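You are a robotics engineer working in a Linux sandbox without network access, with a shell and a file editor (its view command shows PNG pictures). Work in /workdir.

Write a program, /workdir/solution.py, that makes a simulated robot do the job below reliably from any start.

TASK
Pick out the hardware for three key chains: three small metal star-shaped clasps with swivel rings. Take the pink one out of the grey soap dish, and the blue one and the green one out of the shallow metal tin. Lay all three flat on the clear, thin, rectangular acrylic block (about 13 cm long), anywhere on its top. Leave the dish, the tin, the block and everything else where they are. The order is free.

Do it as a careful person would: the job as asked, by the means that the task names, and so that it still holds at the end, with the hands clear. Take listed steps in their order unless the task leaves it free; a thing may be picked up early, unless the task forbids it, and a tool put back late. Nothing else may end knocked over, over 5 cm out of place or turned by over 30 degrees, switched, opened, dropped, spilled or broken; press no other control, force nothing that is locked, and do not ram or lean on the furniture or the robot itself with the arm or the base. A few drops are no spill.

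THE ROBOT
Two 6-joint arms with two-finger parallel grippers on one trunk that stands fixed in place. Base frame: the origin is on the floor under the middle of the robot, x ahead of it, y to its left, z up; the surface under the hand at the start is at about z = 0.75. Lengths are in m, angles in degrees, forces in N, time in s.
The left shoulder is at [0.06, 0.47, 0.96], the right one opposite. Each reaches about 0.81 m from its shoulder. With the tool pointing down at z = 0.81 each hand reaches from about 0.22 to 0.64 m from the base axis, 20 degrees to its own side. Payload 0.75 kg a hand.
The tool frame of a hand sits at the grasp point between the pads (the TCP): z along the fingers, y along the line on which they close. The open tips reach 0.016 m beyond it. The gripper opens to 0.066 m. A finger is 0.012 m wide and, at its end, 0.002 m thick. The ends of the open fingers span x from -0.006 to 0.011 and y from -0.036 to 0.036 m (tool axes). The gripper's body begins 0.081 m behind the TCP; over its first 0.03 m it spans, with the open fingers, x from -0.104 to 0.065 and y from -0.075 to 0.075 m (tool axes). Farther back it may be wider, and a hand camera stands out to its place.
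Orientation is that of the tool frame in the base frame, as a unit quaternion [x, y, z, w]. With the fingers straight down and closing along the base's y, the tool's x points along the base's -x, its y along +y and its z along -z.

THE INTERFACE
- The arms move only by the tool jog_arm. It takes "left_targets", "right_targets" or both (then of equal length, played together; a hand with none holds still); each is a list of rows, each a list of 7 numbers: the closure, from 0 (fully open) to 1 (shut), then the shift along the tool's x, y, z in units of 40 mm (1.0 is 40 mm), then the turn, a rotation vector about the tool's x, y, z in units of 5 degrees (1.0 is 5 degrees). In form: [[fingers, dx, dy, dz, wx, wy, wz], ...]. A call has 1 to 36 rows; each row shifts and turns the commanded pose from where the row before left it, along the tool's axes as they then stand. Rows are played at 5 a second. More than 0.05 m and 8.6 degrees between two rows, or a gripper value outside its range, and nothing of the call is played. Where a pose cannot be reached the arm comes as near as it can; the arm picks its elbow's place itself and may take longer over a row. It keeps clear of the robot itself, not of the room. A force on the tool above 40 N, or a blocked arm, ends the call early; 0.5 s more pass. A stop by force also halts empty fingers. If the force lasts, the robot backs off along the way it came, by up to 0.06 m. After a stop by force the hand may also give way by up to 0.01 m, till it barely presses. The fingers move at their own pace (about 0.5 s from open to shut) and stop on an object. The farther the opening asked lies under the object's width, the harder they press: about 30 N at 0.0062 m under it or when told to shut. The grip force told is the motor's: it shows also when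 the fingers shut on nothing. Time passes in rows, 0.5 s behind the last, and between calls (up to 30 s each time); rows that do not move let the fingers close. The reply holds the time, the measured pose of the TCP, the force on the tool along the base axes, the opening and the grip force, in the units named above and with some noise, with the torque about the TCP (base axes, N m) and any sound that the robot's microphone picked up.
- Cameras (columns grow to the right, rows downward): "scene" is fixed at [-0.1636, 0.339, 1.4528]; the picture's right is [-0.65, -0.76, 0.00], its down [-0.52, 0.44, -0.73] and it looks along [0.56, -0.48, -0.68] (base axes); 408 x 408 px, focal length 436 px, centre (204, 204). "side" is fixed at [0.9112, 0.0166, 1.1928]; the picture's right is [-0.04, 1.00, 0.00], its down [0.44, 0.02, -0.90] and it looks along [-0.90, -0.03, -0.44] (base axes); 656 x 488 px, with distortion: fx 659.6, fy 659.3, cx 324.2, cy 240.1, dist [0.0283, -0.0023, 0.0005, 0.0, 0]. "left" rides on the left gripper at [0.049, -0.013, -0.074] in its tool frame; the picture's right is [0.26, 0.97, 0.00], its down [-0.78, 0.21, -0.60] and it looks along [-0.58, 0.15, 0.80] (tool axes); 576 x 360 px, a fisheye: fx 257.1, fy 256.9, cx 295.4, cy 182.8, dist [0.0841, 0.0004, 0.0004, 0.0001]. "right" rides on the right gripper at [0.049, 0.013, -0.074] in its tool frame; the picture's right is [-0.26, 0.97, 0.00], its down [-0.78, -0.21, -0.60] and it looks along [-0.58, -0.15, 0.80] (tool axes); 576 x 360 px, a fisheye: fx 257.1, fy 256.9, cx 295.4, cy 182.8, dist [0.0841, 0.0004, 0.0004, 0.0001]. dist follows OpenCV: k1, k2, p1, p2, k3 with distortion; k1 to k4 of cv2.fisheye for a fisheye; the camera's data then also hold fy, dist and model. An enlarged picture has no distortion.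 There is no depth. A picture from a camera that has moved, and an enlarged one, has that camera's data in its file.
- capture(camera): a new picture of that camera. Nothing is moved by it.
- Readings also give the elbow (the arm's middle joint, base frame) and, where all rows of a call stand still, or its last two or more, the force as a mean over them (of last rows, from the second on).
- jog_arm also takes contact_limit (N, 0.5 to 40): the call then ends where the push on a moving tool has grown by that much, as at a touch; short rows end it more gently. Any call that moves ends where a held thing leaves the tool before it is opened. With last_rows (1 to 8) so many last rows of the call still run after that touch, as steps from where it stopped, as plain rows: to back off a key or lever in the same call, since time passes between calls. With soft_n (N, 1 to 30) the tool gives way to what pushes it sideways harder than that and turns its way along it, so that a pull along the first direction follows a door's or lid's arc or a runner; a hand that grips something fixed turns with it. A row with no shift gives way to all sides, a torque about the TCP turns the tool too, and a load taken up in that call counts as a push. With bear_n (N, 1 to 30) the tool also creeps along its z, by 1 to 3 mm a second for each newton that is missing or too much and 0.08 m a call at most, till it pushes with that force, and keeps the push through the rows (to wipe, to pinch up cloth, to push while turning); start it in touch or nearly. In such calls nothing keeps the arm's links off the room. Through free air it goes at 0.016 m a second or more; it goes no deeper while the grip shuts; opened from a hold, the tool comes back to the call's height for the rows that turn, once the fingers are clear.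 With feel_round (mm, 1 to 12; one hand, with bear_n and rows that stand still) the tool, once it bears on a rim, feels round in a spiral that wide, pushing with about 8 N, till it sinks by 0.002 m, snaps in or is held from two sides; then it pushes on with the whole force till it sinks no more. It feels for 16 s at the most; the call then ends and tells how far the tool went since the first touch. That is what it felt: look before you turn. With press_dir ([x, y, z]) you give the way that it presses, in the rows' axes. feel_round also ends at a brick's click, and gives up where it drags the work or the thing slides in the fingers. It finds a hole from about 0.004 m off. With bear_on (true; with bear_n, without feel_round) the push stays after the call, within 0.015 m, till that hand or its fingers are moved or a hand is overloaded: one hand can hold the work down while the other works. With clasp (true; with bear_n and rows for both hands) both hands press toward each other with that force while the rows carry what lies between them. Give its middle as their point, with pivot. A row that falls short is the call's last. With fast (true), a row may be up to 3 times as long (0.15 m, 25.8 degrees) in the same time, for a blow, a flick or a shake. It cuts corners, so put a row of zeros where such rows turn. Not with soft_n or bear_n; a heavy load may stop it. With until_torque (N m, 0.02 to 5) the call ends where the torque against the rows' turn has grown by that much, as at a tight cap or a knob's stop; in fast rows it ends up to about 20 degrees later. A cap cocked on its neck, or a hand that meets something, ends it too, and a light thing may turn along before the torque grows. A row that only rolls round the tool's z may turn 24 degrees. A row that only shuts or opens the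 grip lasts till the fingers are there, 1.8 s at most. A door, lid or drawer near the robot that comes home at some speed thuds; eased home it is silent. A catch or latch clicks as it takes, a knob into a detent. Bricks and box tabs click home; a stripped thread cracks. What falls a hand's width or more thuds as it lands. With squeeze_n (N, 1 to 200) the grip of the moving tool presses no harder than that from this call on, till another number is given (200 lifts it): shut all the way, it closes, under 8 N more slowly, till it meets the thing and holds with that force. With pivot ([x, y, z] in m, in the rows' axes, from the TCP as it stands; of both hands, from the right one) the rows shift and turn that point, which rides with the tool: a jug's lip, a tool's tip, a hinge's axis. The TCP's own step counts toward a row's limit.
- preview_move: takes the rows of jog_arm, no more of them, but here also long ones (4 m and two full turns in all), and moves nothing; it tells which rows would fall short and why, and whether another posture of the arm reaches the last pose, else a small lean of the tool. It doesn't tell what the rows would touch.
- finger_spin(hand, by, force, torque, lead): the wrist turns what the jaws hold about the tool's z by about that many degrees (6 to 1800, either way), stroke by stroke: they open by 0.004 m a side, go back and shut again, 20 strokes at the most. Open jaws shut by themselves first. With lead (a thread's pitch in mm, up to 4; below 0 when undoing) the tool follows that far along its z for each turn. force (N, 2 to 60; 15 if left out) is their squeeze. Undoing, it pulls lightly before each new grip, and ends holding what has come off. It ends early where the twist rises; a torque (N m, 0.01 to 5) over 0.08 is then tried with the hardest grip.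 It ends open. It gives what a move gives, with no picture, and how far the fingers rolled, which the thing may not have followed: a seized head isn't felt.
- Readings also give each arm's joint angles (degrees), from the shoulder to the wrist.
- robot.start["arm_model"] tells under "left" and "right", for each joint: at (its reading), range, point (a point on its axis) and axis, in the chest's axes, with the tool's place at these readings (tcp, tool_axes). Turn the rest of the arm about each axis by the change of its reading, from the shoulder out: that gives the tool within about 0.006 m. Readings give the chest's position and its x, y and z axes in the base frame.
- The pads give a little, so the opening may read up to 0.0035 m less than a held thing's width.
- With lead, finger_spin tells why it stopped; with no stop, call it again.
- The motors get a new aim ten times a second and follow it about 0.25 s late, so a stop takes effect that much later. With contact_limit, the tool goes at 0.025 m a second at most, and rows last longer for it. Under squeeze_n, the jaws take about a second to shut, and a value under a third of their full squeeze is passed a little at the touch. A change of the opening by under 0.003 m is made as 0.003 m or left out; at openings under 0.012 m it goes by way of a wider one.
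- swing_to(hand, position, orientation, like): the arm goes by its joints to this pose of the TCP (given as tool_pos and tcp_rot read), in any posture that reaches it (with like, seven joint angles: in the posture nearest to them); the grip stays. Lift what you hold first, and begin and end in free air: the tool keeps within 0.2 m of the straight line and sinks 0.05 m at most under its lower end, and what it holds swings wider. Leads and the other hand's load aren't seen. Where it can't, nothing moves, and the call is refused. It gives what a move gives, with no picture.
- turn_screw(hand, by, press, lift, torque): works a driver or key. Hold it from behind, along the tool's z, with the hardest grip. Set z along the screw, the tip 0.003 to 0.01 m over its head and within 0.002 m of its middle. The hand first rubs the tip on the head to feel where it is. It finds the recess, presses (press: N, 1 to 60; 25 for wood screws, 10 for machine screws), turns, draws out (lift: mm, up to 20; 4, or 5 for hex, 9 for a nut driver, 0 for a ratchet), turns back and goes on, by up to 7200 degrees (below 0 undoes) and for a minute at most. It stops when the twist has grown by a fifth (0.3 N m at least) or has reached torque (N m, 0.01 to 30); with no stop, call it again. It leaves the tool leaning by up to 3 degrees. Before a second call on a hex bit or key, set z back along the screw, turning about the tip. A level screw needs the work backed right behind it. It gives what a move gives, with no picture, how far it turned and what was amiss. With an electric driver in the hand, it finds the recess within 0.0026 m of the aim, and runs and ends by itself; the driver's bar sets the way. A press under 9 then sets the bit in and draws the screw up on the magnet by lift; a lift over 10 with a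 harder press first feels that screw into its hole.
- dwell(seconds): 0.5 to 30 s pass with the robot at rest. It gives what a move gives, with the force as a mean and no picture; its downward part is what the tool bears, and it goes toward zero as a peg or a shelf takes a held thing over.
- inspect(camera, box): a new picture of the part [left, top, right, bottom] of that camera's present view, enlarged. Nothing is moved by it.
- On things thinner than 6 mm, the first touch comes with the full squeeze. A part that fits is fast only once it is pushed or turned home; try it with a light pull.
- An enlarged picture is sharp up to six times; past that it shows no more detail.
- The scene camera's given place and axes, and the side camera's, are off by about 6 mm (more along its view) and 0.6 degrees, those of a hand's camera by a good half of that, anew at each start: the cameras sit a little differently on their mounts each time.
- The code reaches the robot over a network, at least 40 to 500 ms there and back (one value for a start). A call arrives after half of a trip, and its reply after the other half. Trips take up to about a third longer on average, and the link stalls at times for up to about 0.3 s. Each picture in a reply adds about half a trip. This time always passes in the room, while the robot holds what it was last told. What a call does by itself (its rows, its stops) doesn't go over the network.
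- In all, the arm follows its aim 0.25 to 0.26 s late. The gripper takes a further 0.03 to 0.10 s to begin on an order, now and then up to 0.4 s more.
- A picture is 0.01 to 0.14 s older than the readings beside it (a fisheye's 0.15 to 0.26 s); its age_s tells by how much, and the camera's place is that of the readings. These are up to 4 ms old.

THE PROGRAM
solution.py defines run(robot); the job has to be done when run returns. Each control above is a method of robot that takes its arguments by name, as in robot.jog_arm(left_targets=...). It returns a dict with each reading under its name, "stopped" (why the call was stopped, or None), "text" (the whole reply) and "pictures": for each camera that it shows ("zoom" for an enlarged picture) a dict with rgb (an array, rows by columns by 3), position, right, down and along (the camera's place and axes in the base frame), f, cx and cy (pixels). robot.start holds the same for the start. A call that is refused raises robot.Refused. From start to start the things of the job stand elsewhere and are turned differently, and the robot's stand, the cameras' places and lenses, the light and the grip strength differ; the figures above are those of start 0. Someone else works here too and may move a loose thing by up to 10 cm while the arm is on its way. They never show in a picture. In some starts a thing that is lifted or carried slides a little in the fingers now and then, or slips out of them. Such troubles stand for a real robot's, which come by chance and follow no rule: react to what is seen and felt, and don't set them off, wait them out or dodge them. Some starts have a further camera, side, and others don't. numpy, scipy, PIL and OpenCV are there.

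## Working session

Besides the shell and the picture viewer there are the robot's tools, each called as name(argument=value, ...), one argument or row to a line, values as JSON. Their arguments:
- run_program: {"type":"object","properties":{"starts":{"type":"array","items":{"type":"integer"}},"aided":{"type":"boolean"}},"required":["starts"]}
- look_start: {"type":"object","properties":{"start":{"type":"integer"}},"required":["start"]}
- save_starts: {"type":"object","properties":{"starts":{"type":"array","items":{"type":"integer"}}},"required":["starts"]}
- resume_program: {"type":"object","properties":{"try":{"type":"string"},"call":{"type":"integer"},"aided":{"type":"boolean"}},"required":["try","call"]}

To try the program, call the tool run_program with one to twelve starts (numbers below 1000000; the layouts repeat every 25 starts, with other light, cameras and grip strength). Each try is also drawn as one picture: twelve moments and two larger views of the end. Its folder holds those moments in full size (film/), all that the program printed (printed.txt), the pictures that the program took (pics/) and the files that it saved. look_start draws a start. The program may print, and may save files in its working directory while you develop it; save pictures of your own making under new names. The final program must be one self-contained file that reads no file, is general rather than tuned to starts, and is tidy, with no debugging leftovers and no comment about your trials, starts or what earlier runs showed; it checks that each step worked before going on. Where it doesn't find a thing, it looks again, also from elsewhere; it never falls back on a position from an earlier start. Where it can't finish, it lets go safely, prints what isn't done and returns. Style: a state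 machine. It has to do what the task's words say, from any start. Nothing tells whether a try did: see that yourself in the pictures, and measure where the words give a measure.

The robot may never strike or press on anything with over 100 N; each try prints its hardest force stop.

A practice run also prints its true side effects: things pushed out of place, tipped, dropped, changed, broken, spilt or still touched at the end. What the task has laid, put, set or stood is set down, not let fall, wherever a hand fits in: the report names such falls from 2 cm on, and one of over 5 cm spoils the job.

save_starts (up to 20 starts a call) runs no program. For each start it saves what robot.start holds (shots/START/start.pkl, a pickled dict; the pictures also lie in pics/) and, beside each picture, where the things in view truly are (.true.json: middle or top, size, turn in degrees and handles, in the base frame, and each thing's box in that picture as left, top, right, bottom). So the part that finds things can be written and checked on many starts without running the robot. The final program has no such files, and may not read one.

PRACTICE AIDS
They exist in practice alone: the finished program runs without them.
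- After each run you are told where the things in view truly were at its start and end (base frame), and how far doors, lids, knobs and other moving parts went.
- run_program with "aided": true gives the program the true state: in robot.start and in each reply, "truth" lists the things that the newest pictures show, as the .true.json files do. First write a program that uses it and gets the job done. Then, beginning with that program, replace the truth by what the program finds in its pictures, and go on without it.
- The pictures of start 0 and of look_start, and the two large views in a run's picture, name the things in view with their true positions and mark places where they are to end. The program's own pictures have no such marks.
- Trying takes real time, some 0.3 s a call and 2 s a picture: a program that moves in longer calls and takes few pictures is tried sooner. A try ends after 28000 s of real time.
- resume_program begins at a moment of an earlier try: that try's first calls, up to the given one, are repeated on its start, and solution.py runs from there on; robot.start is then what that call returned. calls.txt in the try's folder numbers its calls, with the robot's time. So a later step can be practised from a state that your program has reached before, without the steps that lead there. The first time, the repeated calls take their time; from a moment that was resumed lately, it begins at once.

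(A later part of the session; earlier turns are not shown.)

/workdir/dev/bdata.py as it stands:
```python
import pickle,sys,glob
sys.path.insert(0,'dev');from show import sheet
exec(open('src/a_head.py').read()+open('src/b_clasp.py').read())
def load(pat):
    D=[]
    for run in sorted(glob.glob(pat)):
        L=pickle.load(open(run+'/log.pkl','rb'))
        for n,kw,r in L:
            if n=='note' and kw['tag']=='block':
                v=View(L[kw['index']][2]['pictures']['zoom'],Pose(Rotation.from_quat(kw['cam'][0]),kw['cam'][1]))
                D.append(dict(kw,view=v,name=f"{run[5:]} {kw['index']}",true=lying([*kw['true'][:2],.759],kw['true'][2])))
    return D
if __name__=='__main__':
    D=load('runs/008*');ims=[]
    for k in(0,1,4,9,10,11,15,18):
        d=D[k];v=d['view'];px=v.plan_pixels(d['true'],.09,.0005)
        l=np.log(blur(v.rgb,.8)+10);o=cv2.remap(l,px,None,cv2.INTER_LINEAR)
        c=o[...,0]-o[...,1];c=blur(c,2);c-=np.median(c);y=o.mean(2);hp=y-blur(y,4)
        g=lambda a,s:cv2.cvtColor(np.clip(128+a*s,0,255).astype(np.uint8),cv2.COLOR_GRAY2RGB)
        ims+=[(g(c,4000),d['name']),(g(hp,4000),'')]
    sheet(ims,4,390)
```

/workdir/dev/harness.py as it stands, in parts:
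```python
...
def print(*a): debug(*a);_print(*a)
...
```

```bash
cd /workdir; cat src/c_block.py src/d_arm.py
```

```text
# ---------------------------------------------------------------- the block

def cloth_plan(view, plane, half):
    """A plan in millimetre steps: brightness, redness, and where it shows bare cloth or clear acrylic."""
    pixels = view.plan_pixels(plane, half, MM)
    light = cv2.remap(np.log(blur(view.rgb, 0.8) + 10), pixels, None, cv2.INTER_LINEAR)
    bright, hue = light.mean(2), light[..., ::2] - light[..., 1:2]
    bare = view.shows(pixels)
    bare &= bright > np.percentile(bright[bare], 85) - 0.45
    bare &= np.linalg.norm(blur(hue, 0.7) - np.median(hue[bare], axis=0), axis=-1) < 0.055
    return np.stack([bright, hue[..., 0], cv2.erode(bare.astype(np.float32), np.ones((3, 3)))], -1)


def upright_edges(plan):
    """Two signs of an acrylic edge along a plan's columns, each up to 1: a step in redness, and a thin line."""
    bright, red, bare = np.moveaxis(plan, 2, 0).copy()
    inner = cv2.erode(bare, np.ones((1, 5)))

    def smooth(image, sigma):
        weight, total = (cv2.GaussianBlur(part, (0, 0), sigma, sigmaY=4) for part in (bare, image * bare))
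        return total / (weight + 1e-6)

    def against_noise(signal, floor):
        return inner * signal / np.hypot(signal, max(4 * np.median(np.abs(signal[inner > 0.5])), floor))

    step = against_noise(np.gradient(smooth(red, 1.2) - smooth(red, 3.5), axis=1), 3e-4)
    line = against_noise(smooth(bright, 0.7) - smooth(bright, 1.6), 1e-3) ** 2
    return step, cv2.GaussianBlur(line, (3, 1), 1) - 0.3 * inner


def side_supports(plan, camera, half, offsets):
    """The length of edge seen on the two sides that lie across a plan's x axis, for each place of the block."""
    length, middle = 2 * round(half[1] - 3) + 1, len(plan) // 2
    step, line = (cv2.blur(sign, (1, length))[offsets + middle] * length for sign in upright_edges(plan))
    supports = []
    for side in (-1, 1):
        top = offsets + side * half[0]
        foot = top + side * np.maximum(side * (camera[0] - top), 0) * BLOCK_HEIGHT / (camera[2] * MM + BLOCK_HEIGHT)
        top, foot = (np.round(edge).astype(int) + middle for edge in (top, foot))
        supports.append(-side * step[:, foot] + (line[:, top] + line[:, foot]) / 2)
    return np.array(supports)


def match_block(view, guess, reach, yaws, pull=0.0):
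    """The best match for the block's top near a guess, and the length of edge (mm) seen on each of its sides.

    The pull, in mm of edge per mm squared, keeps it at the guess where the sides in view leave it free.
    """
    offsets = np.arange(-round(reach / MM), round(reach / MM) + 1)
    plan = cloth_plan(view, guess, reach + 0.075)
    best = (-np.inf,)
    for yaw in yaws:
        plane, middle = guess * lying([0, 0, 0], yaw), len(plan) // 2
        camera = plane.inv().apply(view.camera.pos) / MM
        square = cv2.warpAffine(plan, cv2.getRotationMatrix2D((middle, middle), yaw / DEG, 1), plan.shape[:2])
        ends = side_supports(square, camera, BLOCK_HALF / MM, offsets)
        flanks = side_supports(square.swapaxes(0, 1), camera[[1, 0, 2]], BLOCK_HALF[::-1] / MM, offsets)
        sides = np.concatenate([ends, flanks.swapaxes(1, 2)])
        score = 1.5 * sides[:2].sum(0) + sides[2:].sum(0) - pull * (offsets ** 2 + offsets[:, None] ** 2)
        row, column = np.unravel_index(score.argmax(), score.shape)
        if score[row, column] > best[0]:
            best = score[row, column], plane * lying(flat(offsets[[column, row]]) * MM, 0), sides[:, row, column]
    return best[1:]


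def shows_whole_block(sides):
    """Whether both flanks and an end were seen; the other end may jut over the table's edge."""
    return sides[:2].max() > 18 and sides[2:].min() > 25 and sides.sum() > 140

# ---------------------------------------------------------------- arms

class Trouble(Exception):
    """A step did not work; the state machine backs off and tries again."""


class Arm:
    """One arm with its hand camera. Targets are poses of the fingers' ends in the room."""
    ENDS = Pose(Rotation.identity(), FINGER_END)
    WRIST_REACH = 0.578         # from the shoulder, with some bend left in the elbow
    HAND_LENGTH = 0.216         # from the wrist to the fingers' ends

    def __init__(self, robot, side):
        self.robot, self.side, start = robot, side, robot.start
        self.shoulder = np.add(start["chest position"], start["arm_model"][side]["point"][1])
        self.outward = np.sign(self.shoulder[1])
        self.lens = start["pictures"][side]
        self.take_readings(start)
        self.aim = self.reading
        self.mount = self.reading.inv() * camera_pose(self.lens)
        self.finger_shift, self.finger_contrast = np.zeros(3), 0.0
        self.skew = Rotation.identity()     # turns the orientation as read into the true one
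        self.skew_known = False
        self.opening = FULL_OPENING
        self.sinking_lag = 8 * MM           # how far the hand stays above its command when sinking freely

    def take_readings(self, reply):
        self.reading = Pose(Rotation.from_quat(reply[self.side + "_tcp_rot"]),
                            np.array(reply[self.side + "_tool_pos"], float))
        self.width = reply[self.side + "_width"]

    @property
    def tool(self):
        return Pose(self.skew * self.reading.rot, self.reading.pos)

    @property
    def ends(self):
        return self.tool * self.ENDS

    @property
    def camera(self):
        return self.tool * Pose(self.mount.rot, self.mount.pos - self.finger_shift)

    @property
    def lag(self):
        return self.reading.pos[2] - self.aim.pos[2]

    def wrist_angle(self, yaw, pos):
        return wrap(yaw - bearing(pos - self.shoulder))

    def wrist_allows(self, yaw, pos):
        return abs(self.wrist_angle(yaw - self.skew.as_rotvec()[2], pos)) < (160 if self.skew_known else 150) * DEG

    def lean_needed(self, pos):
        """How far the hand must lean for the wrist to stay in reach of the shoulder."""
        back = self.shoulder - pos
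        span = np.linalg.norm(back)
        cosine = (span ** 2 + self.HAND_LENGTH ** 2 - self.WRIST_REACH ** 2) / (2 * span * self.HAND_LENGTH)
        return max(np.arccos(back[2] / span) - np.arccos(np.clip(cosine, -1, 1)), 0.0)

    def hinge(self, pos):
        return heading(bearing(pos - self.shoulder) - np.pi / 2)

    def target(self, pos, yaw):
        """Fingers down at a place, leaning outward only as far as the reach asks."""
        lean = Rotation.from_rotvec(self.lean_needed(pos) * self.hinge(pos))
        return Pose(lean * turned(yaw) * FINGERS_DOWN, np.array(pos, float))

    def drive(self, goal, hold=0, **options):
        """Take the commanded TCP pose to a goal, turning the way that the wrist allows."""
        begin, height = self.aim, self.reading.pos[2]
        spin = (self.wrist_angle(tool_yaw(goal.rot), goal.pos) - self.wrist_angle(tool_yaw(begin.rot), begin.pos)
                + wrap(bearing(goal.pos - self.shoulder) - bearing(begin.pos - self.shoulder)))
        tip = (turned(-spin) * goal.rot * begin.rot.inv()).as_rotvec()
        count = int(max(np.linalg.norm(goal.pos - begin.pos) / 0.025, (abs(spin) + np.linalg.norm(tip)) / (8 * DEG))) + 1
        poses = [Pose(turned(share * spin) * Rotation.from_rotvec(share * tip) * begin.rot,
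                      begin.pos + share * (goal.pos - begin.pos)) for share in np.linspace(0, 1, count + 1)]
        poses += [goal] * hold
        steps = [a.inv() * b for a, b in zip(poses, poses[1:])]
        rows = [np.r_[1 - self.opening / FULL_OPENING, step.pos / 0.04, step.rot.as_rotvec() / (5 * DEG)].tolist()
                for step in steps]
        for first in range(0, len(rows), 36):
            reply = self.robot.jog_arm(**{self.side + "_targets": rows[first:first + 36]}, **options)
            self.take_readings(reply)
            if reply["stopped"] or "out of reach" in reply["text"] or "would meet" in reply["text"]:
                self.aim = self.reading
                raise Trouble(f"the {self.side} arm was stopped: {reply['stopped'] or 'it cannot get there'}")
        self.aim = goal
        if height - self.reading.pos[2] > 0.06:
            self.sinking_lag = max(self.lag, 8 * MM)

    def move(self, target, hold=0):
        """Command a pose; the soft arm comes to rest within about a centimetre of it."""
        tool = target * self.ENDS.inv()
        self.drive(Pose(self.skew.inv() * tool.rot, tool.pos), hold)

    def nudge(self, target, hold=0):
        """Add what is missing between the present pose and a target to the command."""
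        tool = target * self.ENDS.inv()
        turn = self.skew.inv() * tool.rot * self.reading.rot.inv()
        self.drive(Pose(turn * self.aim.rot, self.aim.pos + tool.pos - self.reading.pos), hold)

    def settle(self, target, tolerance):
        """Work through the joints' friction until the hand is at a target; the height may be a little off."""
        for _ in range(8):
            miss = self.ends.pos - target.pos
            level = abs(miss[2]) < 3.5 * MM
            if (level and np.linalg.norm(miss[:2]) < tolerance
                    and (self.ends.rot * target.rot.inv()).magnitude() < 0.8 * DEG):
                break
            if self.lag > self.sinking_lag + 5 * MM:
                raise Trouble("the fingers have met something")
            self.nudge(Pose(target.rot, target.pos + level * miss[2] * UP))
        self.drive(self.aim, hold=1)

    def swing(self, rise):
        """Raise the command by the shoulder joint alone, which does not drag the fingers along a surface."""
        turn = Rotation.from_rotvec(rise / np.linalg.norm((self.aim.pos - self.shoulder)[:2]) * self.hinge(self.aim.pos))
        self.drive(Pose(turn, self.shoulder - turn.apply(self.shoulder)) * self.aim)

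    def touch_down(self, target, beyond):
        """Sink to a target, and so far beyond it at most. Tells whether the hand came to rest on something."""
        free_lag, stalled = -np.inf, False
        for _ in range(30):
            height = self.ends.pos[2]
            if height < target.pos[2] - beyond:
                break
            step = np.clip((height - target.pos[2]) / 2, 1.5 * MM, 1.5 * MM if stalled else 5 * MM)
            if stalled:
                self.swing(-step)
            else:
                self.nudge(Pose(target.rot, np.r_[target.pos[:2], height - step]))
            if height - self.ends.pos[2] > 0.55 * step:
                free_lag, stalled = max(self.lag, free_lag), False
            elif self.lag > self.sinking_lag + 4 * MM or (stalled and self.lag > free_lag + 2 * MM):
                return True
            else:
                stalled = free_lag > -np.inf
        return False

    def lift_off(self):
        self.swing(max(self.lag, 0) + 0.017)

    def grip(self, opening):
        """Move the fingers and wait until they rest. A stop only means that the clasp has settled in them."""
        self.opening = opening
        for _ in range(5):
            before = self.width
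            try:
                self.drive(self.aim, hold=4, squeeze_n=SQUEEZE)
            except Trouble:
                continue
            if abs(self.width - before) < 0.3 * MM:
                break

    def enlarge(self, box):
        picture = self.robot.inspect(camera=self.side, box=[int(edge) for edge in box])["pictures"]["zoom"]
        self.reading = camera_pose(picture) * self.mount.inv()
        return picture

    def look(self, point, reach):
        """An enlarged view of the level square that reaches so far about a point."""
        wide = View(self.lens, self.camera)
        pixels = wide.plan_pixels(lying(point, tool_yaw(self.tool.rot)), reach, reach / 4).reshape(-1, 2)
        low, high = np.maximum(pixels.min(0), [60, 0]), np.minimum(pixels.max(0), wide.size - [60, 0])
        if np.any(high - low < 20):
            raise Trouble("the place to look at is out of view")
        view = View(self.enlarge([*low, *high]), self.camera)
        for side in (-1, 1):
            view.hide(self.tool.apply(finger_outline(self.width, side, 0.04)))
        return view

    def calibrate_fingers(self):
        """Find where the camera truly sits relative to the open fingers."""
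        wide = View(self.lens, self.mount)
        pixels = wide.project(finger_edges(self.width)[0])
        picture = self.enlarge([*(pixels.min(0) - 30), *(pixels.max(0) + 30)])
        shift, contrast = fit_fingers(View(picture, self.mount), self.width)
        if contrast > self.finger_contrast:
            self.finger_shift, self.finger_contrast = shift, contrast

    def calibrate_skew(self, sightings):
        """Find the error of the orientation readings from sightings of one still point.

        Each sighting holds the tool's reading and the point in the camera's frame. The arm's
        small shifts are read well, so only the right skew makes them all agree.
        """
        camera = Pose(self.mount.rot, self.mount.pos - self.finger_shift)
        before = self.skew

        def places(x):
            skew = Rotation.from_rotvec(x[:3]) * before
            return np.array([(Pose(skew * tool.rot, tool.pos) * camera).apply(x[3] * point) for tool, point in sightings])

        def misfit(x):
            spread = places(x) - places(x).mean(0)
            return np.r_[spread.ravel() / (0.7 * MM), x[:3] / (6 * DEG), (x[3] - 1) / 0.01]

        fit = least_squares(misfit, [0, 0, 0, 1], x_scale=0.01)
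        if np.abs(fit.fun[:-4]).max() > 5:
            raise Trouble("the clasp did not keep still")
        self.skew, self.skew_known = Rotation.from_rotvec(fit.x[:3]) * before, True
        return places(fit.x)[-1]
```

```bash
cd /workdir; cat src/e_job.py
```

```text
# ---------------------------------------------------------------- planning

def body_overhang(yaw):
    """How far the gripper's body stands out from the fingers on the side away from the robot."""
    return max(0.104 * np.cos(yaw), 0.075 * abs(np.sin(yaw)) + 0.02 * abs(np.cos(yaw)), -0.065 * np.cos(yaw))


def grip_yaws(arm, grip):
    """The hand's turns that close along a grip's axis, the one with the least overhang first."""
    yaws = [wrap(grip.yaw + quarter) for quarter in (np.pi / 2, -np.pi / 2)]
    return sorted((yaw for yaw in yaws if arm.wrist_allows(yaw, grip.pos)), key=np.cos)


def edge_margin(points):
    """How far points, given in the block's frame, keep inside its top."""
    return (BLOCK_HALF - np.abs(points[..., :2])).min((-1, -2))


def clearance(points, laid):
    """How far points, given in the block's frame, keep off the laid clasps; below zero within one."""
    middle, step = 250, 0.5 * MM
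    taken = np.zeros((2 * middle + 1,) * 2, np.uint8)
    for colour, pose in laid.items():
        cv2.fillConvexPoly(taken, np.round(pose.apply(SHAPES[colour].hull)[:, :2] / step + middle).astype(np.int32), 1)
    distance = cv2.distanceTransform(1 - taken, cv2.DIST_L2, 5) - cv2.distanceTransform(taken, cv2.DIST_L2, 5)
    return sample(distance, points[..., :2] / step + middle).min(-1) * step


def plan_place(arm, shape, held, block, laid):
    """Where on the block to lay a held clasp: the fingers' place in the block's frame, and their turn.

    The small clasp goes across the middle, which leaves a side for each large one. The fingers stay
    off the end toward the robot, which may jut over the table's edge and would tip, and the gripper's
    body is kept from the far side, where tall things stand.
    """
    half_gap = arm.width / 2 + RELEASE_GAP + 3 * MM
    fingers = flat([(x, y) for x in (-FINGER_HALF_WIDTH, 0, FINGER_HALF_WIDTH) for y in (-half_gap, half_gap)])
    spots = flat(np.mgrid[-56:56.1:1.5, -15:15.1:1.5].reshape(2, -1).T * MM)
    places = block.apply(spots)
    ahead = places[:, 0] - block.pos[0]
    wrist = arm.wrist_angle(tool_yaw(arm.tool.rot), arm.tool.pos)
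    best_score, best = -np.inf, None
    for turn in np.arange(0, 360, 6) * DEG:
        hand, yaw = turned(turn) * FINGERS_DOWN, block.yaw + turn
        wires = spots[:, None] + hand.apply(held.apply(shape.wire[::8]))
        tips = spots[:, None] + hand.apply(fingers)
        margins = [edge_margin(wires) + 3 * MM, clearance(wires, laid), clearance(tips, laid) + 2 * MM, ahead + 37 * MM]
        off_middle = np.abs(wires[..., 0] - 3 * MM * np.cos(block.yaw))
        if shape is SMALL:
            margins.append(19 * MM - off_middle.max(1))
        elif "blue" not in laid:
            margins.append(off_middle.min(1) - 12 * MM)
        margin = np.min(margins, axis=0)
        scores = (margin - 0.85 * np.maximum(margin - 8 * MM, 0)
                  - 0.25 * np.maximum(ahead + body_overhang(yaw) - 0.09, 0)
                  - 0.02 * np.linalg.norm(places - arm.shoulder, axis=1))
        index = scores.argmax()
        score = scores[index] - 0.0003 * abs(arm.wrist_angle(yaw, places[index]) - wrist)
        if score > best_score and arm.wrist_allows(yaw, places[index]):
            best_score, best = score, (spots[index], turn)
    return best


def lies_well(colour, pose, laid):
    """Whether a clasp, given in the block's frame, is well inside its top and on none of the others."""
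    wire = pose.apply(SHAPES[colour].wire)
    crossed = any(SHAPES[name].covers(other.inv().apply(wire)).sum() > 6 for name, other in laid.items())
    return edge_margin(pose.pos[None]) > 7 * MM and edge_margin(wire) > -4 * MM and not crossed


# ---------------------------------------------------------------- the job

class Job:
    """The state machine: each state does one step, checks it and returns the next state."""

    def __init__(self, robot):
        self.robot = robot
        self.left, self.right = Arm(robot, "left"), Arm(robot, "right")
        self.arm = self.left        # the arm at work; the other one is parked
        self.colour = ORDER[0]      # the clasp being worked on
        self.tries = dict.fromkeys(ORDER, 0)
        self.clasps = {}            # colour: where it was last seen
        self.laid = {}              # colour: its pose in the block's frame, for those seen to lie well
        self.block = None           # pose of the middle of the block's top
        self.block_rechecked = False
        self.attempts = []          # each grip that was begun, and where the clasp then lay
        self.grasp = None           # the grip chosen
        self.repeats = 0            # how often it was tried at this place before
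        self.held = None            # pose of the held clasp relative to the fingers' ends
        self.origin = None          # pose of the fingers' ends where they took it
        self.place = None           # and where they are to lay it

    def run(self):
        last_resorts = {self.back_off: self.put_back, self.put_back: self.finish, self.finish: self.report}
        state = self.set_up
        while state:
            try:
                state = state()
            except (Trouble, self.robot.Refused) as trouble:
                print(f"{state.__name__}, {self.colour} clasp: {trouble}")
                state = last_resorts.get(state, self.back_off)

    @property
    def shape(self):
        return SHAPES[self.colour]

    # ---- moves

    def rise(self):
        ends = self.arm.ends
        if ends.pos[2] < TRAVEL_Z - 0.03:
            self.arm.move(self.arm.target(np.r_[ends.pos[:2], TRAVEL_Z], tool_yaw(ends.rot)))

    def park(self, arm):
        arm.opening = FULL_OPENING
        arm.move(arm.target(np.array([0.3, 0.38 * arm.outward, TRAVEL_Z]), 0), hold=2)

    def use_arm_for(self, pos):
        arm = min((self.left, self.right), key=lambda arm: np.linalg.norm(pos - arm.shoulder))
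        if arm is not self.arm:
            self.rise()
            self.park(self.arm)
            self.arm = arm

    def convey(self, spot, yaw):
        """Bring the held clasp over a spot, keeping it low; the first steps are short, as the arm bobs then."""
        arm, begin = self.arm, self.arm.ends.pos
        goal = np.r_[spot[:2], max(self.origin.pos[2], TABLE_Z + 3 * MM) + CARRY_HEIGHT]
        if begin[2] > goal[2] + 0.03:
            arm.move(arm.target(np.r_[goal[:2], begin[2]], yaw))
            arm.move(arm.target(goal, yaw))
            return
        if begin[2] < goal[2] - 4 * MM:
            arm.settle(Pose(arm.ends.rot, np.r_[begin[:2], goal[2]]), 8 * MM)
        wrists = arm.wrist_angle(tool_yaw(arm.tool.rot), begin), arm.wrist_angle(yaw, goal)
        for share in np.linspace(0, 1, int(np.linalg.norm(goal - begin) / 0.028) + 2)[1:] ** 1.6:
            pos = np.r_[(begin + share * (goal - begin))[:2], goal[2]]
            arm.nudge(arm.target(pos, bearing(pos - arm.shoulder) + np.interp(share, [0, 1], wrists)))
            self.check_hold()

    def let_go(self):
        """Open the fingers a little and draw them up; what they held is noted as lying there."""
        arm = self.arm
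        self.clasps[self.colour], self.held = arm.ends * self.held, None
        arm.grip(arm.width + 2 * RELEASE_GAP)
        ends = arm.ends
        if ends.pos[2] < TABLE_Z + 0.022:
            arm.lift_off()
            arm.nudge(Pose(ends.rot, ends.pos + 0.03 * UP))

    def holds(self):
        return self.held is not None and self.arm.width > LEAST_HOLD

    def check_hold(self):
        if not self.holds():
            raise Trouble("the clasp is not in the fingers")

    # ---- looks

    def survey(self, spot, reach, yaw):
        """Look down on a spot from a height that clears everything on the table."""
        self.rise()
        if not self.held:
            self.arm.opening = FULL_OPENING
        pos = np.r_[(spot - 0.02 * heading(yaw))[:2], TRAVEL_Z]
        outward = pos - self.arm.shoulder
        pos -= np.clip(np.linalg.norm(outward) - 0.52, 0, 0.06) * heading(bearing(outward))
        self.arm.move(self.arm.target(pos, yaw), hold=2)
        return self.arm.look(spot, reach)

    def see_clasp(self, reach):
        """Renew the clasp's pose from a close look."""
        last = self.clasps[self.colour]
        pose, likeness = find_clasp(self.arm.look(last.pos, reach + Shape.HALF), self.colour, last.pos, reach, last)
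        if likeness < GOOD_LIKENESS:
            raise Trouble("the clasp is not where it was")
        self.clasps[self.colour] = lying(pose.pos, pose.yaw, pose.face_down)
        return self.clasps[self.colour]

    def see_held(self, view):
        """Renew the clasp's pose in the fingers, where it may have turned or slid."""
        expected = self.arm.ends * self.held
        pose, likeness = find_clasp(view, self.colour, expected.pos, 0.012, expected)
        debug('  held', self.arm.width, round(likeness, 2), mm((self.arm.ends.inv() * pose * self.grasp.pose).pos), np.round((self.arm.ends.inv() * pose).rot.apply(UP)[:2] / DEG), round(wrap(2*(self.arm.ends.inv() * pose * self.grasp.pose).yaw+np.pi)/2/DEG))
        if likeness > GOOD_LIKENESS:
            self.held = self.arm.ends.inv() * pose

    def see_block_closely(self, view):
        """Renew the block's pose from its edges beside the fingers and the clasps on it. Tells whether it shows."""
        block, sides = match_block(view, self.block, 0.02, np.arange(-8, 9) * DEG, pull=0.3)
        shifts = []
        for colour, pose in self.laid.items():
            seen, likeness = find_clasp(view, colour, (block * pose).pos, 0.015, block * pose)
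            if likeness > 0.8:
                shifts.append((seen.pos - (block * pose).pos) * [1, 1, 0])
        debug('  hover', np.round(sides), mm(block.pos - self.block.pos)[:2], round(wrap(block.yaw - self.block.yaw) / DEG), [mm(s[:2]).tolist() for s in shifts])
        if sides.sum() < 90:
            return False
        self.block = Pose(block.rot, block.pos + np.mean(shifts or [np.zeros(3)], axis=0))
        return True

    def see_block(self, spot, yaw):
        """Look for the block about a spot, and then from right over it. Tells whether it was found."""
        for _ in range(3):
            view = self.survey(spot, 0.17, yaw)
            block, sides = match_block(view, lying(spot, 0), 0.12, np.arange(-90, 90, 3) * DEG)
            debug('  wide', mm(block.pos), round(block.yaw / DEG), np.round(sides))
            if not shows_whole_block(sides):
                return False
            offset, spot = np.linalg.norm(block.pos - spot), block.pos
            if offset < 0.04:
                break
        view = self.arm.look(spot, 0.085)
        block, sides = match_block(view, block, 0.01, np.arange(-4, 5) * DEG)
        if shows_whole_block(sides):
            self.block = block
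            self.see_laid(view)
        return self.block is block

    def see_laid(self, view):
        """Find which clasps lie well on the block; the one handled last would be on top of the others."""
        self.laid, height = {}, self.block.pos[2] + WIRE_RADIUS
        for colour in sorted(ORDER, key=lambda colour: colour == self.colour):
            if self.held and colour == self.colour:
                continue
            pose, likeness = find_clasp(view, colour, np.r_[self.block.pos[:2], height], 0.075)
            if likeness > GOOD_LIKENESS:
                self.clasps[colour] = onto_plane(view, pose, height)
                pose = self.block.inv() * self.clasps[colour]
                debug('  laid', colour, round(likeness, 2), mm(pose.pos[:2]), 'edge', mm(edge_margin(pose.apply(SHAPES[colour].wire))), 'clear', mm(min(clearance(pose.apply(SHAPES[colour].wire), self.laid), .1)))
                if lies_well(colour, pose, self.laid):
                    self.laid[colour] = pose

    def survey_block(self):
        """Find the block, and the clasps on it: first where it was last seen, then along the table."""
        lookouts = sorted(LOOKOUTS, key=lambda lookout: abs(lookout[0][1]))
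        for spot, yaw in ([(self.block.pos, 0.0)] if self.block else []) + lookouts:
            spot = np.r_[spot[:2], TABLE_Z + BLOCK_HEIGHT]
            if self.arm.lean_needed(spot) < 30 * DEG and self.see_block(spot, yaw):
                return
        raise Trouble("the block was not found")

    def pick_grip(self, view):
        """Choose the grip with the most room for the fingers, shunning those that were tried at this place."""
        clasp, grips = self.clasps[self.colour], self.shape.grips
        tried = [grip for grip, pos in self.attempts if np.linalg.norm((pos - clasp.pos)[:2]) < 0.015]
        costs = [crowding(view, self.shape, clasp, grip) + 0.2 * (grip is not grips[0]) + 0.5 * tried.count(grip)
                 for grip in grips]
        self.grasp = grips[np.argmin(costs)]
        self.repeats = tried.count(self.grasp)
        debug('pick', self.colour, mm(clasp.pos[:2]), round(clasp.yaw / DEG), 'down' * int(clasp.face_down), np.round(costs, 2), '->', grips.index(self.grasp))

    def sight(self):
        """Come down over the clasp through several views, which give its place and the arm's skew."""
        arm, clasp = self.arm, self.clasps[self.colour]
        yaws = grip_yaws(arm, clasp * self.grasp.pose)
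        yaw = yaws[self.repeats % len(yaws)]
        self.rise()
        arm.opening = self.grasp.width + 2 * GRIP_GAP
        arm.move(arm.target(np.r_[clasp.pos[:2], TRAVEL_Z], yaw))
        sightings = []
        for sideways, height in ((0, 0.11), (0.035, 0.075), (-0.035, 0.075), (0, 0.055), (0, 0.03)):
            arm.move(arm.target(clasp.pos + sideways * heading(yaw + np.pi / 2) + height * UP, yaw), hold=2)
            clasp = self.see_clasp(0.025 if sightings else 0.055)
            sightings.append((arm.reading, arm.camera.inv().apply(clasp.pos)))
        from_tool = arm.tool.inv() * clasp
        place = arm.calibrate_skew(sightings)
        self.clasps[self.colour] = lying(place, (arm.tool * from_tool).yaw, clasp.face_down)

    def grip_target(self, height):
        """The hand's pose above the clasp, by the half turn nearer to the present one."""
        grip, yaw = self.clasps[self.colour] * self.grasp.pose, tool_yaw(self.arm.tool.rot)
        return self.arm.target(grip.pos + height * UP, yaw + wrap(2 * (grip.yaw + np.pi / 2 - yaw)) / 2)

    # ---- states

    def set_up(self):
        """Part the arms and calibrate each camera on its fingers, against a bright background."""
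        for arm in (self.left, self.right):
            self.park(arm)
        for arm in (self.left, self.right):
            for yaw in np.array([0, 20, -20, 40, -40, 60]) * DEG * arm.outward:
                arm.move(arm.target(arm.ends.pos, yaw), hold=2)
                arm.calibrate_fingers()
                if arm.finger_contrast > 0.6:
                    break
            debug('fingers', arm.side, mm(arm.finger_shift), round(float(arm.finger_contrast), 2), round(yaw / DEG))
        return self.choose

    def choose(self):
        waiting = [colour for colour in ORDER if colour not in self.laid and self.tries[colour] < MAX_TRIES]
        if not waiting:
            return self.finish
        self.colour = min(waiting, key=lambda colour: self.tries[colour] // 3)     # a hard one waits for the others
        self.tries[self.colour] += 1
        return self.search

    def search(self):
        """Find the clasp: first where it was last seen, then along the table."""
        last = self.clasps.get(self.colour)
        for spot, yaw in ([(last.pos, 0.0)] if last else []) + LOOKOUTS:
            spot = np.r_[spot[:2], TABLE_Z + 8 * MM]
            self.use_arm_for(spot)
            view = self.survey(spot, 0.15, yaw)
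            pose, likeness = find_clasp(view, self.colour, spot, 0.125)
            if likeness < .85 and likeness > .5: debug('  search', self.colour, spot, round(likeness, 2), mm(pose.pos))
            if likeness > GOOD_LIKENESS:
                self.clasps[self.colour] = onto_plane(view, pose, spot[2])
                self.pick_grip(view)
                self.use_arm_for(pose.pos)
                if not self.arm.skew_known:
                    self.sight()
                return self.find_block
        raise Trouble("the clasp was not found")

    def find_block(self):
        self.survey_block()
        self.block_rechecked = self.holds()
        if self.held:
            return self.carry
        return self.choose if self.colour in self.laid else self.seat

    def seat(self):
        """Set the fingers down on both sides of the star.

        Where they find no floor, as between the dish's ribs, they are brought to rest
        level with the clasp, so that they cannot close on what it lies on.
        """
        arm, beyond = self.arm, 1.5 * MM
        self.attempts.append((self.grasp, self.clasps[self.colour].pos))
        self.sight()
        for tolerance in np.array([1.5, 2, 2.5, 3, 3]) * MM:
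            arm.settle(self.grip_target(0.013), 1.5 * MM)
            self.see_clasp(0.012)
            grounded = arm.touch_down(self.grip_target(-WIRE_RADIUS), beyond)
            across, along, depth = (arm.ends.inv() * self.see_clasp(0.012) * self.grasp.pose).pos
            debug('grip', self.colour, 'skew', dg(arm.skew), 'yaw', round(tool_yaw(arm.tool.rot) / DEG), 'miss', mm([across, along, depth]), grounded)
            if depth > 2 * MM:
                raise Trouble("something keeps the fingers from coming down")
            if not grounded and depth < -1.8 * MM:
                beyond = -MM
            elif abs(across) < tolerance and abs(along) < GRIP_GAP:
                return self.grip
            arm.lift_off()
        raise Trouble("the fingers did not come down beside the star")

    def grip(self):
        arm = self.arm
        self.held, self.origin = arm.ends.inv() * self.clasps[self.colour], arm.ends
        arm.grip(0)
        if not 0.62 * self.grasp.width < arm.width < self.grasp.width + 2 * MM:
            debug('  width', arm.width)
            self.let_go()
            raise Trouble("the fingers did not close on the clasp alone")
        return self.lift

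    def lift(self):
        arm = self.arm
        arm.lift_off()
        self.check_hold()
        self.see_held(arm.look(arm.ends.pos, 0.045))
        return self.carry

    def carry(self):
        """Carry the clasp to a free place over the block, and correct that place by a look from there."""
        arm = self.arm
        spot, turn = plan_place(arm, self.shape, self.held, self.block, self.laid)
        self.place = arm.target(self.block.apply(spot), self.block.yaw + turn)
        self.convey(self.place.pos, self.block.yaw + turn)
        for _ in range(3):
            arm.settle(Pose(self.place.rot, self.place.pos + 0.02 * UP), 3 * MM)
            self.check_hold()
            view = arm.look((self.block.pos + arm.ends.pos) / 2, 0.075)
            if not self.see_block_closely(view):
                break
            before = self.held
            self.see_held(view)
            spot = spot + (turned(turn) * FINGERS_DOWN).apply(before.pos - self.held.pos) * [1, 1, 0]
            shift = np.linalg.norm(self.block.apply(spot) - self.place.pos)
            self.place = arm.target(self.block.apply(spot), self.block.yaw + turn)
            debug('  place', mm((Pose(turned(turn) * FINGERS_DOWN, spot) * self.held).pos[:2]), 'yaw', round(wrap(self.block.yaw + turn) / DEG), 'lean', round(arm.lean_needed(self.place.pos) / DEG), 'shift', mm(shift))
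            if shift < 5 * MM:
                return self.lay
        return self.lay if self.block_rechecked else self.find_block

    def lay(self):
        """Set the clasp down, let go and leave it."""
        if not self.arm.touch_down(self.place, 0.012):
            raise Trouble("there was nothing to lay the clasp on")
        self.check_hold()
        self.let_go()
        return self.check

    def check(self):
        self.survey_block()
        return self.choose

    def back_off(self):
        """After trouble, get clear of the table and go on with what is left to do."""
        if self.held and not self.holds():
            self.let_go()
        elif self.arm.ends.pos[2] < TABLE_Z + 0.03:
            self.arm.lift_off()
        if not self.held:
            return self.choose
        self.tries[self.colour] += 1
        return self.carry if self.tries[self.colour] < MAX_TRIES else self.put_back

    def put_back(self):
        """Set a clasp that cannot be laid on the block down where it was taken."""
        if self.held:
            self.convey(self.origin.pos, tool_yaw(self.origin.rot))
            self.arm.touch_down(self.origin, 0.012)
            self.let_go()
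        return self.choose

    def finish(self):
        if self.held:
            self.arm.touch_down(Pose(self.arm.ends.rot, np.r_[self.arm.ends.pos[:2], TABLE_Z]), 0.012)
            self.let_go()
        self.rise()
        self.park(self.arm)
        return self.report

    def report(self):
        missing = [colour for colour in ORDER if colour not in self.laid]
        print("Not on the block: " + ", ".join(missing) if missing else "All three clasps lie on the block.")


def run(robot):
    Job(robot).run()
```

```bash
cd /workdir; ls dev; for r in runs/011* runs/012* runs/013* runs/015*; do echo $r $(grep ' wide' $r/debug.txt | python3 -c "
import sys,re
rows=[]
for l in sys.stdin:
    m=re.findall(r'\[([^\]]*)\]',l)[-1]
    rows.append([float(x) for x in m.split()])
print(sorted((int(sum(r)),int(max(r[:2])),int(min(r[2:]))) for r in rows)[:5])
"); done; cat dev/harness.py dev/spy.py | head -120
```

```text
a.png
aid1.py
b.png
ba.py
bdata.py
build.sh
calls010.pkl
cam.py
exp2.py
exp3.py
exp4.py
exp5.py
explib.py
fing.py
fing2.py
grips.py
harness.py
lag.py
m_left.png
m_right.png
m_scene.png
mont.py
mv.py
mv2.py
obs.pkl
pairs.py
plot.py
rect.pkl
replay.py
rib.py
scr.py
sets.pkl
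shapefit.py
show.py
slip.py
slips.py
spy.py
star.py
summ.py
t1.py
t2.py
t3.py
t4.py
t5.py
t6.py
t7.py
t8.py
t9.py
tb.py
tb2.py
tg.py
tg2.py
tp.py
trace.py
tv.py
tv2.py
tv3.py
v010.py
runs/011_start0 [(323, 41, 113), (362, 49, 136), (392, 51, 147), (394, 61, 137), (405, 57, 152)]
runs/011_start10 [(348, 42, 129), (364, 45, 140), (365, 45, 127), (367, 40, 139), (390, 51, 147)]
runs/011_start3 [(218, 41, 55), (226, 45, 50), (326, 56, 77), (329, 58, 78), (338, 38, 107)]
runs/011_start4 [(174, 57, 32), (184, 37, 25), (187, 37, 58), (199, 38, 53), (256, 62, 31)]
runs/011_start5 [(286, 40, 98), (303, 52, 100), (325, 51, 108), (326, 49, 120), (329, 43, 119)]
runs/011_start7 [(282, 39, 70), (299, 44, 100), (303, 38, 95), (318, 42, 106), (320, 41, 109)]
runs/012_start27 [(235, 52, 71), (256, 58, 84), (258, 66, 80), (271, 64, 75), (277, 67, 77)]
runs/012_start5 [(300, 49, 83), (303, 52, 106), (311, 49, 104), (327, 48, 119), (328, 52, 120)]
runs/012_start6 [(300, 44, 117), (323, 27, 134), (335, 44, 142), (346, 55, 122), (374, 46, 143)]
runs/012_start9 [(328, 51, 118), (340, 54, 114), (342, 46, 125), (346, 49, 119), (378, 56, 142)]
runs/013_start1 [(330, 45, 125), (330, 49, 124), (331, 48, 101), (338, 48, 124), (342, 51, 128)]
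runs/013_start30 [(328, 53, 114), (344, 47, 128), (356, 54, 138), (362, 50, 124), (362, 56, 121)]
runs/013_start8 [(196, 25, 80), (199, 20, 76), (199, 20, 84), (200, 25, 71), (202, 32, 74)]
runs/015_start2 [(197, 40, 76), (218, 54, 45), (220, 56, 58), (220, 60, 60), (221, 59, 49)]
runs/015_start26 [(233, 45, 75), (261, 51, 54), (271, 52, 82), (274, 51, 81), (277, 46, 94)]
runs/015_start33 [(160, 38, 47), (162, 28, 53), (167, 42, 48), (174, 43, 44), (210, 49, 70)]
runs/015_start35 [(244, 44, 61), (250, 36, 82), (275, 34, 87), (275, 41, 80), (277, 49, 85)]
DEBUG=[]
def debug(*a): DEBUG.append(f'[{len(SPY.log)-1}] '+' '.join(str(x) for x in a))
_print=print
def print(*a): debug(*a);_print(*a)
def run(robot):
    global SPY
    SPY=robot=Spy(robot)
    try: Job(robot).run()
    finally: robot.save();open('debug.txt','w').write('\n'.join(DEBUG)+'\n')

# ================= development harness
import pickle
class Spy:
    def __init__(s, robot):
        s.r = robot; s.start = robot.start; s.Refused = robot.Refused; s.log = [('start', {}, robot.start)]; s.truth = robot.start.get('truth')
    def __getattr__(s, name):
        def call(**kw):
            r = getattr(s.r, name)(**kw); s.log.append((name, kw, r))
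            if r.get('truth'): s.truth = r['truth']
            return r
        return call
    def note(s, tag, **kw): s.log.append(('note', dict(kw, tag=tag), {}))
    def save(s): pickle.dump(s.log, open('log.pkl', 'wb'))
def mm(v): return np.round(np.array(v) * 1000, 1)
def dg(r): return np.round(r.as_rotvec() / DEG, 1)
```

```bash
cd /workdir; cat dev/replay.py | head -60; echo ------; cat dev/tb2.py | head -60; echo -----; cat dev/show.py; grep ' wide\| hover' runs/011_start4/debug.txt runs/015_start33/debug.txt runs/013_start8/debug.txt | cut -c1-150 | head -70; du -sh runs
```

```text
# replays logged runs with the code version that made them, and records the vision calls
import pickle,sys,glob,builtins
src=open(sys.argv[1]).read();exec(src)
out=[]
class Fake:
    class Refused(Exception): pass
    def __init__(s,L): s.L=[e for e in L if e[0]!='note'];s.i=0;s.start=L[0][2];s.log=s.L[:1]
    def __getattr__(s,name):
        def call(**kw):
            s.i+=1;assert s.L[s.i][0]==name,(s.i,name);s.log.append(s.L[s.i]);return s.L[s.i][2]
        return call
P=lambda p:(p.rot.as_quat(),p.pos)
def rec(kind,view,**kw):
    a=job.arm;out.append(dict(kw,kind=kind,run=run_,index=SPY.i,picture=view.picture,camera=P(view.camera),ends=P(a.ends),width=a.width,side=a.side))
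_fc=find_clasp
def find_clasp(view,colour,near,reach,*a):
    r=_fc(view,colour,near,reach,*a);rec('find',view,colour=colour,near=near,reach=reach,pose=P(r[0]),likeness=r[1]);return r
_sh=Job.see_held
def sh(self,view):
    before=P(self.held);_sh(self,view);rec('held',view,colour=self.colour,held=before,after=P(self.held))
Job.see_held=sh
_mb=match_block
def match_block(view,guess,reach,yaws,pull=0.):
    r=_mb(view,guess,reach,yaws,pull)
    if pull: rec('hover',view,guess=P(guess),pose=P(r[0]),laid={c:P(p) for c,p in job.laid.items()})
    return r
for run_ in sorted(glob.glob(sys.argv[2])):
    SPY=Fake(pickle.load(open(run_+'/log.pkl','rb')));job=Job(SPY)
    try: job.run()
    except Exception as e: _print('replay stopped',run_,repr(e))
    _print(run_,len(out))
pickle.dump(out,open(sys.argv[3],'wb'))
------
import sys,time
sys.path.insert(0,'dev')
from bdata import *
exec(open('src/c_block.py').read())
np.set_printoptions(precision=0,suppress=True,linewidth=200)
D=load('runs/00[89]*');rng=np.random.default_rng(0)
R=[];W=[]
for k,d in enumerate(D):
    v=d['view']
    if .015<d['reach']<.1:
        for _ in range(12):
            a=rng.uniform(0,7);r=rng.uniform(.02,.08);ya=rng.uniform(-40,40)*DEG
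            # the hand sits where the block was believed to be: the guess must still lie under the hand
            g=lying(d['true'].pos+r*heading(a),d['true'].yaw+ya)
            try: b,s=match_block(v,g,.012,np.arange(-5,5.1,1)*DEG,.15)
            except Exception as e: print('err',e);continue
            R.append((1.5*s[:2].sum()+s[2:].sum(),s,k,round(r*1000),round(ya/DEG)))
    elif d['reach']>.1 and k%3==0:
        for _ in range(3):
            a=rng.uniform(0,7);g=lying(d['true'].pos+.13*heading(a),0)
            try: b,s=match_block(v,g,.06,np.arange(-90,90,3)*DEG)
            except Exception as e: print('err',e);continue
            W.append((1.5*s[:2].sum()+s[2:].sum(),s,k,round(np.linalg.norm(b.pos-d['true'].pos)*1000)))
for L in R,W:
    L.sort(key=lambda r:-r[0]);print(len(L))
    for r in L[:14]: print(round(r[0]),*r[1:])
-----
import pickle,sys,numpy as np,cv2
def sheet(ims,cols,w,out='dev/a.png'):
    T=[]
    for im,lab in ims:
        s=w/max(im.shape[:2]);t=np.zeros((w,w,3),np.uint8);r=cv2.resize(im,None,fx=s,fy=s,interpolation=cv2.INTER_AREA if s<1 else cv2.INTER_CUBIC)[:w,:w];t[:r.shape[0],:r.shape[1]]=r[...,::-1]
        cv2.putText(t,str(lab),(3,14),0,.5,(0,255,255));T.append(t)
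    T+=[np.zeros_like(T[0])]*(-len(T)%cols)
    cv2.imwrite(out,np.vstack([np.hstack(T[i:i+cols]) for i in range(0,len(T),cols)]))
if __name__=='__main__':
    L=pickle.load(open(sys.argv[1]+'/log.pkl','rb'))
    P=[i for i,(n,kw,r) in enumerate(L) if n in('inspect','capture')]
    idx=[int(a) for a in sys.argv[4:]] or P
    sheet([(list(L[i][2]['pictures'].values())[0]['rgb'],i) for i in idx],int(sys.argv[2]),int(sys.argv[3]))
    print(P)
runs/011_start4/debug.txt:[22]   wide [296.5 -32.4 759. ] 54 [ 59.  38. 130.  86.]
runs/011_start4/debug.txt:[24]   wide [291.6 -28.8 759. ] 54 [ 53.  40. 114. 111.]
runs/011_start4/debug.txt:[61]   hover [  1.  64. 157.  -2.] [ 1.9 -7.6] 0 []
runs/011_start4/debug.txt:[65]   hover [ 34.  17. 122.  27.] [3.7 3.5] 1 []
runs/011_start4/debug.txt:[71]   hover [-4. 57. 93. 43.] [-3.2 -2.6] -2 []
runs/011_start4/debug.txt:[87]   wide [294.8 -31.1 759. ] 54 [ 66.  29. 130.  90.]
runs/011_start4/debug.txt:[92]   wide [294.8 -31.1 759. ] 54 [ 62.  33. 130.  31.]
runs/011_start4/debug.txt:[135]   hover [49. -0. 29. 49.] [2.  4.7] 2 [[1.4, -8.2]]
runs/011_start4/debug.txt:[148]   wide [294.9 -27.3 759. ] 54 [ 60.  24. 107. 126.]
runs/011_start4/debug.txt:[168]   wide [299.6 -34.4 759. ] 54 [37. 30. 92. 25.]
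runs/011_start4/debug.txt:[170]   wide [303.2 -29.6 759. ] 57 [57.  2. 83. 32.]
runs/011_start4/debug.txt:[226]   wide [293.6 -32.5 759. ] 54 [36. 38. 53. 72.]
runs/011_start4/debug.txt:[260]   hover [  5.  51. 120.  85.] [-2.1  4. ] 0 [[1.4, -1.6], [1.6, -1.2]]
runs/011_start4/debug.txt:[275]   wide [298.8 -39.1 759. ] 54 [29. 37. 63. 58.]
runs/015_start33/debug.txt:[32]   wide [362.5 -26.6 759. ] -6 [  0.  60. 129.  84.]
runs/015_start33/debug.txt:[34]   wide [362.5 -26.6 759. ] -6 [  0.  59. 127.  81.]
runs/015_start33/debug.txt:[72]   wide [362.5 -26.6 759. ] -6 [  0.  58. 120. 108.]
runs/015_start33/debug.txt:[130]   wide [359.2 -30.5 759. ] -3 [  0.  65. 154. 124.]
runs/015_start33/debug.txt:[136]   wide [356.9 -24.1 759. ] -6 [  0.  55. 122.  77.]
runs/015_start33/debug.txt:[177]   wide [363.6 -26.8 759. ] -6 [  1.  56. 117.  94.]
runs/015_start33/debug.txt:[260]   wide [361.9 -24.6 759. ] -6 [  0.  52. 110.  81.]
runs/015_start33/debug.txt:[284]   wide [363.  -22.7 759. ] -3 [  0.  50. 125.  68.]
runs/015_start33/debug.txt:[319]   wide [359.6 -30.5 759. ] -3 [  0.  50. 143. 111.]
runs/015_start33/debug.txt:[354]   wide [360.3 -32.6 759. ] -6 [  0.  59. 130. 120.]
runs/015_start33/debug.txt:[388]   wide [358.3 -32.6 759. ] -3 [  0.  57. 144. 116.]
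runs/015_start33/debug.txt:[416]   wide [362.  -26.9 759. ] -6 [  0.  56. 108.  66.]
runs/015_start33/debug.txt:[442]   wide [359.  -24.9 759. ] -3 [  0.  45. 126.  58.]
runs/015_start33/debug.txt:[467]   wide [363.2 -21.2 759. ] -3 [  0.  42. 142.  53.]
runs/015_start33/debug.txt:[507]   wide [358.  -32.6 759. ] -6 [  0.  52. 121. 105.]
runs/015_start33/debug.txt:[561]   wide [358.7 -34.7 759. ] -6 [  0.  51. 138. 100.]
runs/015_start33/debug.txt:[598]   wide [359.9 -32.8 759. ] -6 [  0.  48.  98. 102.]
runs/015_start33/debug.txt:[624]   wide [362.1 -31.  759. ] -6 [ 15.  46.  99. 101.]
runs/015_start33/debug.txt:[662]   wide [362.1 -31.  759. ] -6 [ 14.  46.  68. 105.]
runs/015_start33/debug.txt:[668]   wide [366.5 -27.4 759. ] -6 [17. 28. 53. 64.]
runs/015_start33/debug.txt:[708]   wide [358.8 -23.  759. ] -3 [ 0. 42. 77. 48.]
runs/015_start33/debug.txt:[736]   wide [359.9 -21.1 759. ] -3 [ 0. 43. 87. 44.]
runs/015_start33/debug.txt:[763]   wide [359.9 -21.1 759. ] -3 [ 0. 38. 75. 47.]
runs/015_start33/debug.txt:[805]   wide [360.5 -28.1 759. ] -3 [ 0. 49. 91. 70.]
runs/013_start8/debug.txt:[24]   wide [364.7 -24.8 759. ] -6 [  5.  42. 115. 129.]
runs/013_start8/debug.txt:[26]   wide [364.7 -24.8 759. ] -6 [  5.  46. 107. 136.]
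runs/013_start8/debug.txt:[69]   wide [361.7 -24.6 759. ] -3 [  0.  43. 127. 106.]
runs/013_start8/debug.txt:[115]   wide [363.6 -24.8 759. ] -6 [  5.  45. 111. 122.]
runs/013_start8/debug.txt:[168]   wide [363.9 -20.8 759. ] -3 [  1.  41. 124.  97.]
runs/013_start8/debug.txt:[196]   wide [363.5 -24.9 759. ] -6 [  1.  45.  83. 135.]
runs/013_start8/debug.txt:[235]   wide [365.4 -25.1 759. ] -6 [  3.  44.  94. 131.]
runs/013_start8/debug.txt:[311]   hover [  0.  57.  15. 134.] [-3.5 -3.6] -3 []
runs/013_start8/debug.txt:[314]   hover [  0.  59.  32. 101.] [0.1 2. ] 4 []
runs/013_start8/debug.txt:[324]   wide [364.2 -24.9 759. ] -6 [  3.  44.  73. 115.]
runs/013_start8/debug.txt:[329]   wide [365.4 -21.  759. ] -3 [  2.  40. 120.  70.]
runs/013_start8/debug.txt:[370]   wide [363.2 -22.8 759. ] -3 [  0.  39. 140.  99.]
runs/013_start8/debug.txt:[412]   wide [363.  -24.8 759. ] -6 [  4.  35.  72. 110.]
runs/013_start8/debug.txt:[472]   wide [363.9 -24.9 759. ] -6 [ 3. 49. 84. 96.]
runs/013_start8/debug.txt:[520]   wide [363.  -22.9 759. ] -3 [  0.  36. 121.  89.]
runs/013_start8/debug.txt:[558]   hover [ 0. 36. 34. 61.] [-6.1 -1.8] 0 [[4.4, -0.9]]
runs/013_start8/debug.txt:[576]   wide [364.6 -21.8 759. ] -6 [ 3. 32. 74. 93.]
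runs/013_start8/debug.txt:[596]   wide [353.3 -29.2 759. ] -3 [ 0. 20. 95. 84.]
runs/013_start8/debug.txt:[636]   wide [359.  -32.5 759. ] -6 [ 1. 25. 90. 80.]
runs/013_start8/debug.txt:[663]   wide [361.2 -27.7 759. ] -3 [  3.  25. 101.  71.]
runs/013_start8/debug.txt:[702]   wide [358.2 -28.5 759. ] -3 [ 0. 24. 98. 82.]
runs/013_start8/debug.txt:[742]   wide [358.2 -28.5 759. ] -3 [  2.  28. 110.  80.]
runs/013_start8/debug.txt:[783]   hover [ 0. 35. 52.  4.] [2.2 1.8] -2 [[-1.2, -0.4]]
runs/013_start8/debug.txt:[798]   wide [360.9 -33.2 759. ] -3 [ 5. 20. 98. 76.]
4.8G	runs
```

```bash
cd /workdir; python3 dev/show.py runs/011_start4 3 480 22 87 92 168 226 275 >/dev/null; cp dev/a.png dev/b.png; python3 dev/show.py runs/013_start8 3 480 24 596 798 > /dev/null; cat dev/bdata.py
```

```text
import pickle,sys,glob
sys.path.insert(0,'dev');from show import sheet
exec(open('src/a_head.py').read()+open('src/b_clasp.py').read())
def load(pat):
    D=[]
    for run in sorted(glob.glob(pat)):
        L=pickle.load(open(run+'/log.pkl','rb'))
        for n,kw,r in L:
            if n=='note' and kw['tag']=='block':
                v=View(L[kw['index']][2]['pictures']['zoom'],Pose(Rotation.from_quat(kw['cam'][0]),kw['cam'][1]))
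                D.append(dict(kw,view=v,name=f"{run[5:]} {kw['index']}",true=lying([*kw['true'][:2],.759],kw['true'][2])))
    return D
if __name__=='__main__':
    D=load('runs/008*');ims=[]
    for k in(0,1,4,9,10,11,15,18):
        d=D[k];v=d['view'];px=v.plan_pixels(d['true'],.09,.0005)
        l=np.log(blur(v.rgb,.8)+10);o=cv2.remap(l,px,None,cv2.INTER_LINEAR)
        c=o[...,0]-o[...,1];c=blur(c,2);c-=np.median(c);y=o.mean(2);hp=y-blur(y,4)
        g=lambda a,s:cv2.cvtColor(np.clip(128+a*s,0,255).astype(np.uint8),cv2.COLOR_GRAY2RGB)
        ims+=[(g(c,4000),d['name']),(g(hp,4000),'')]
    sheet(ims,4,390)
```

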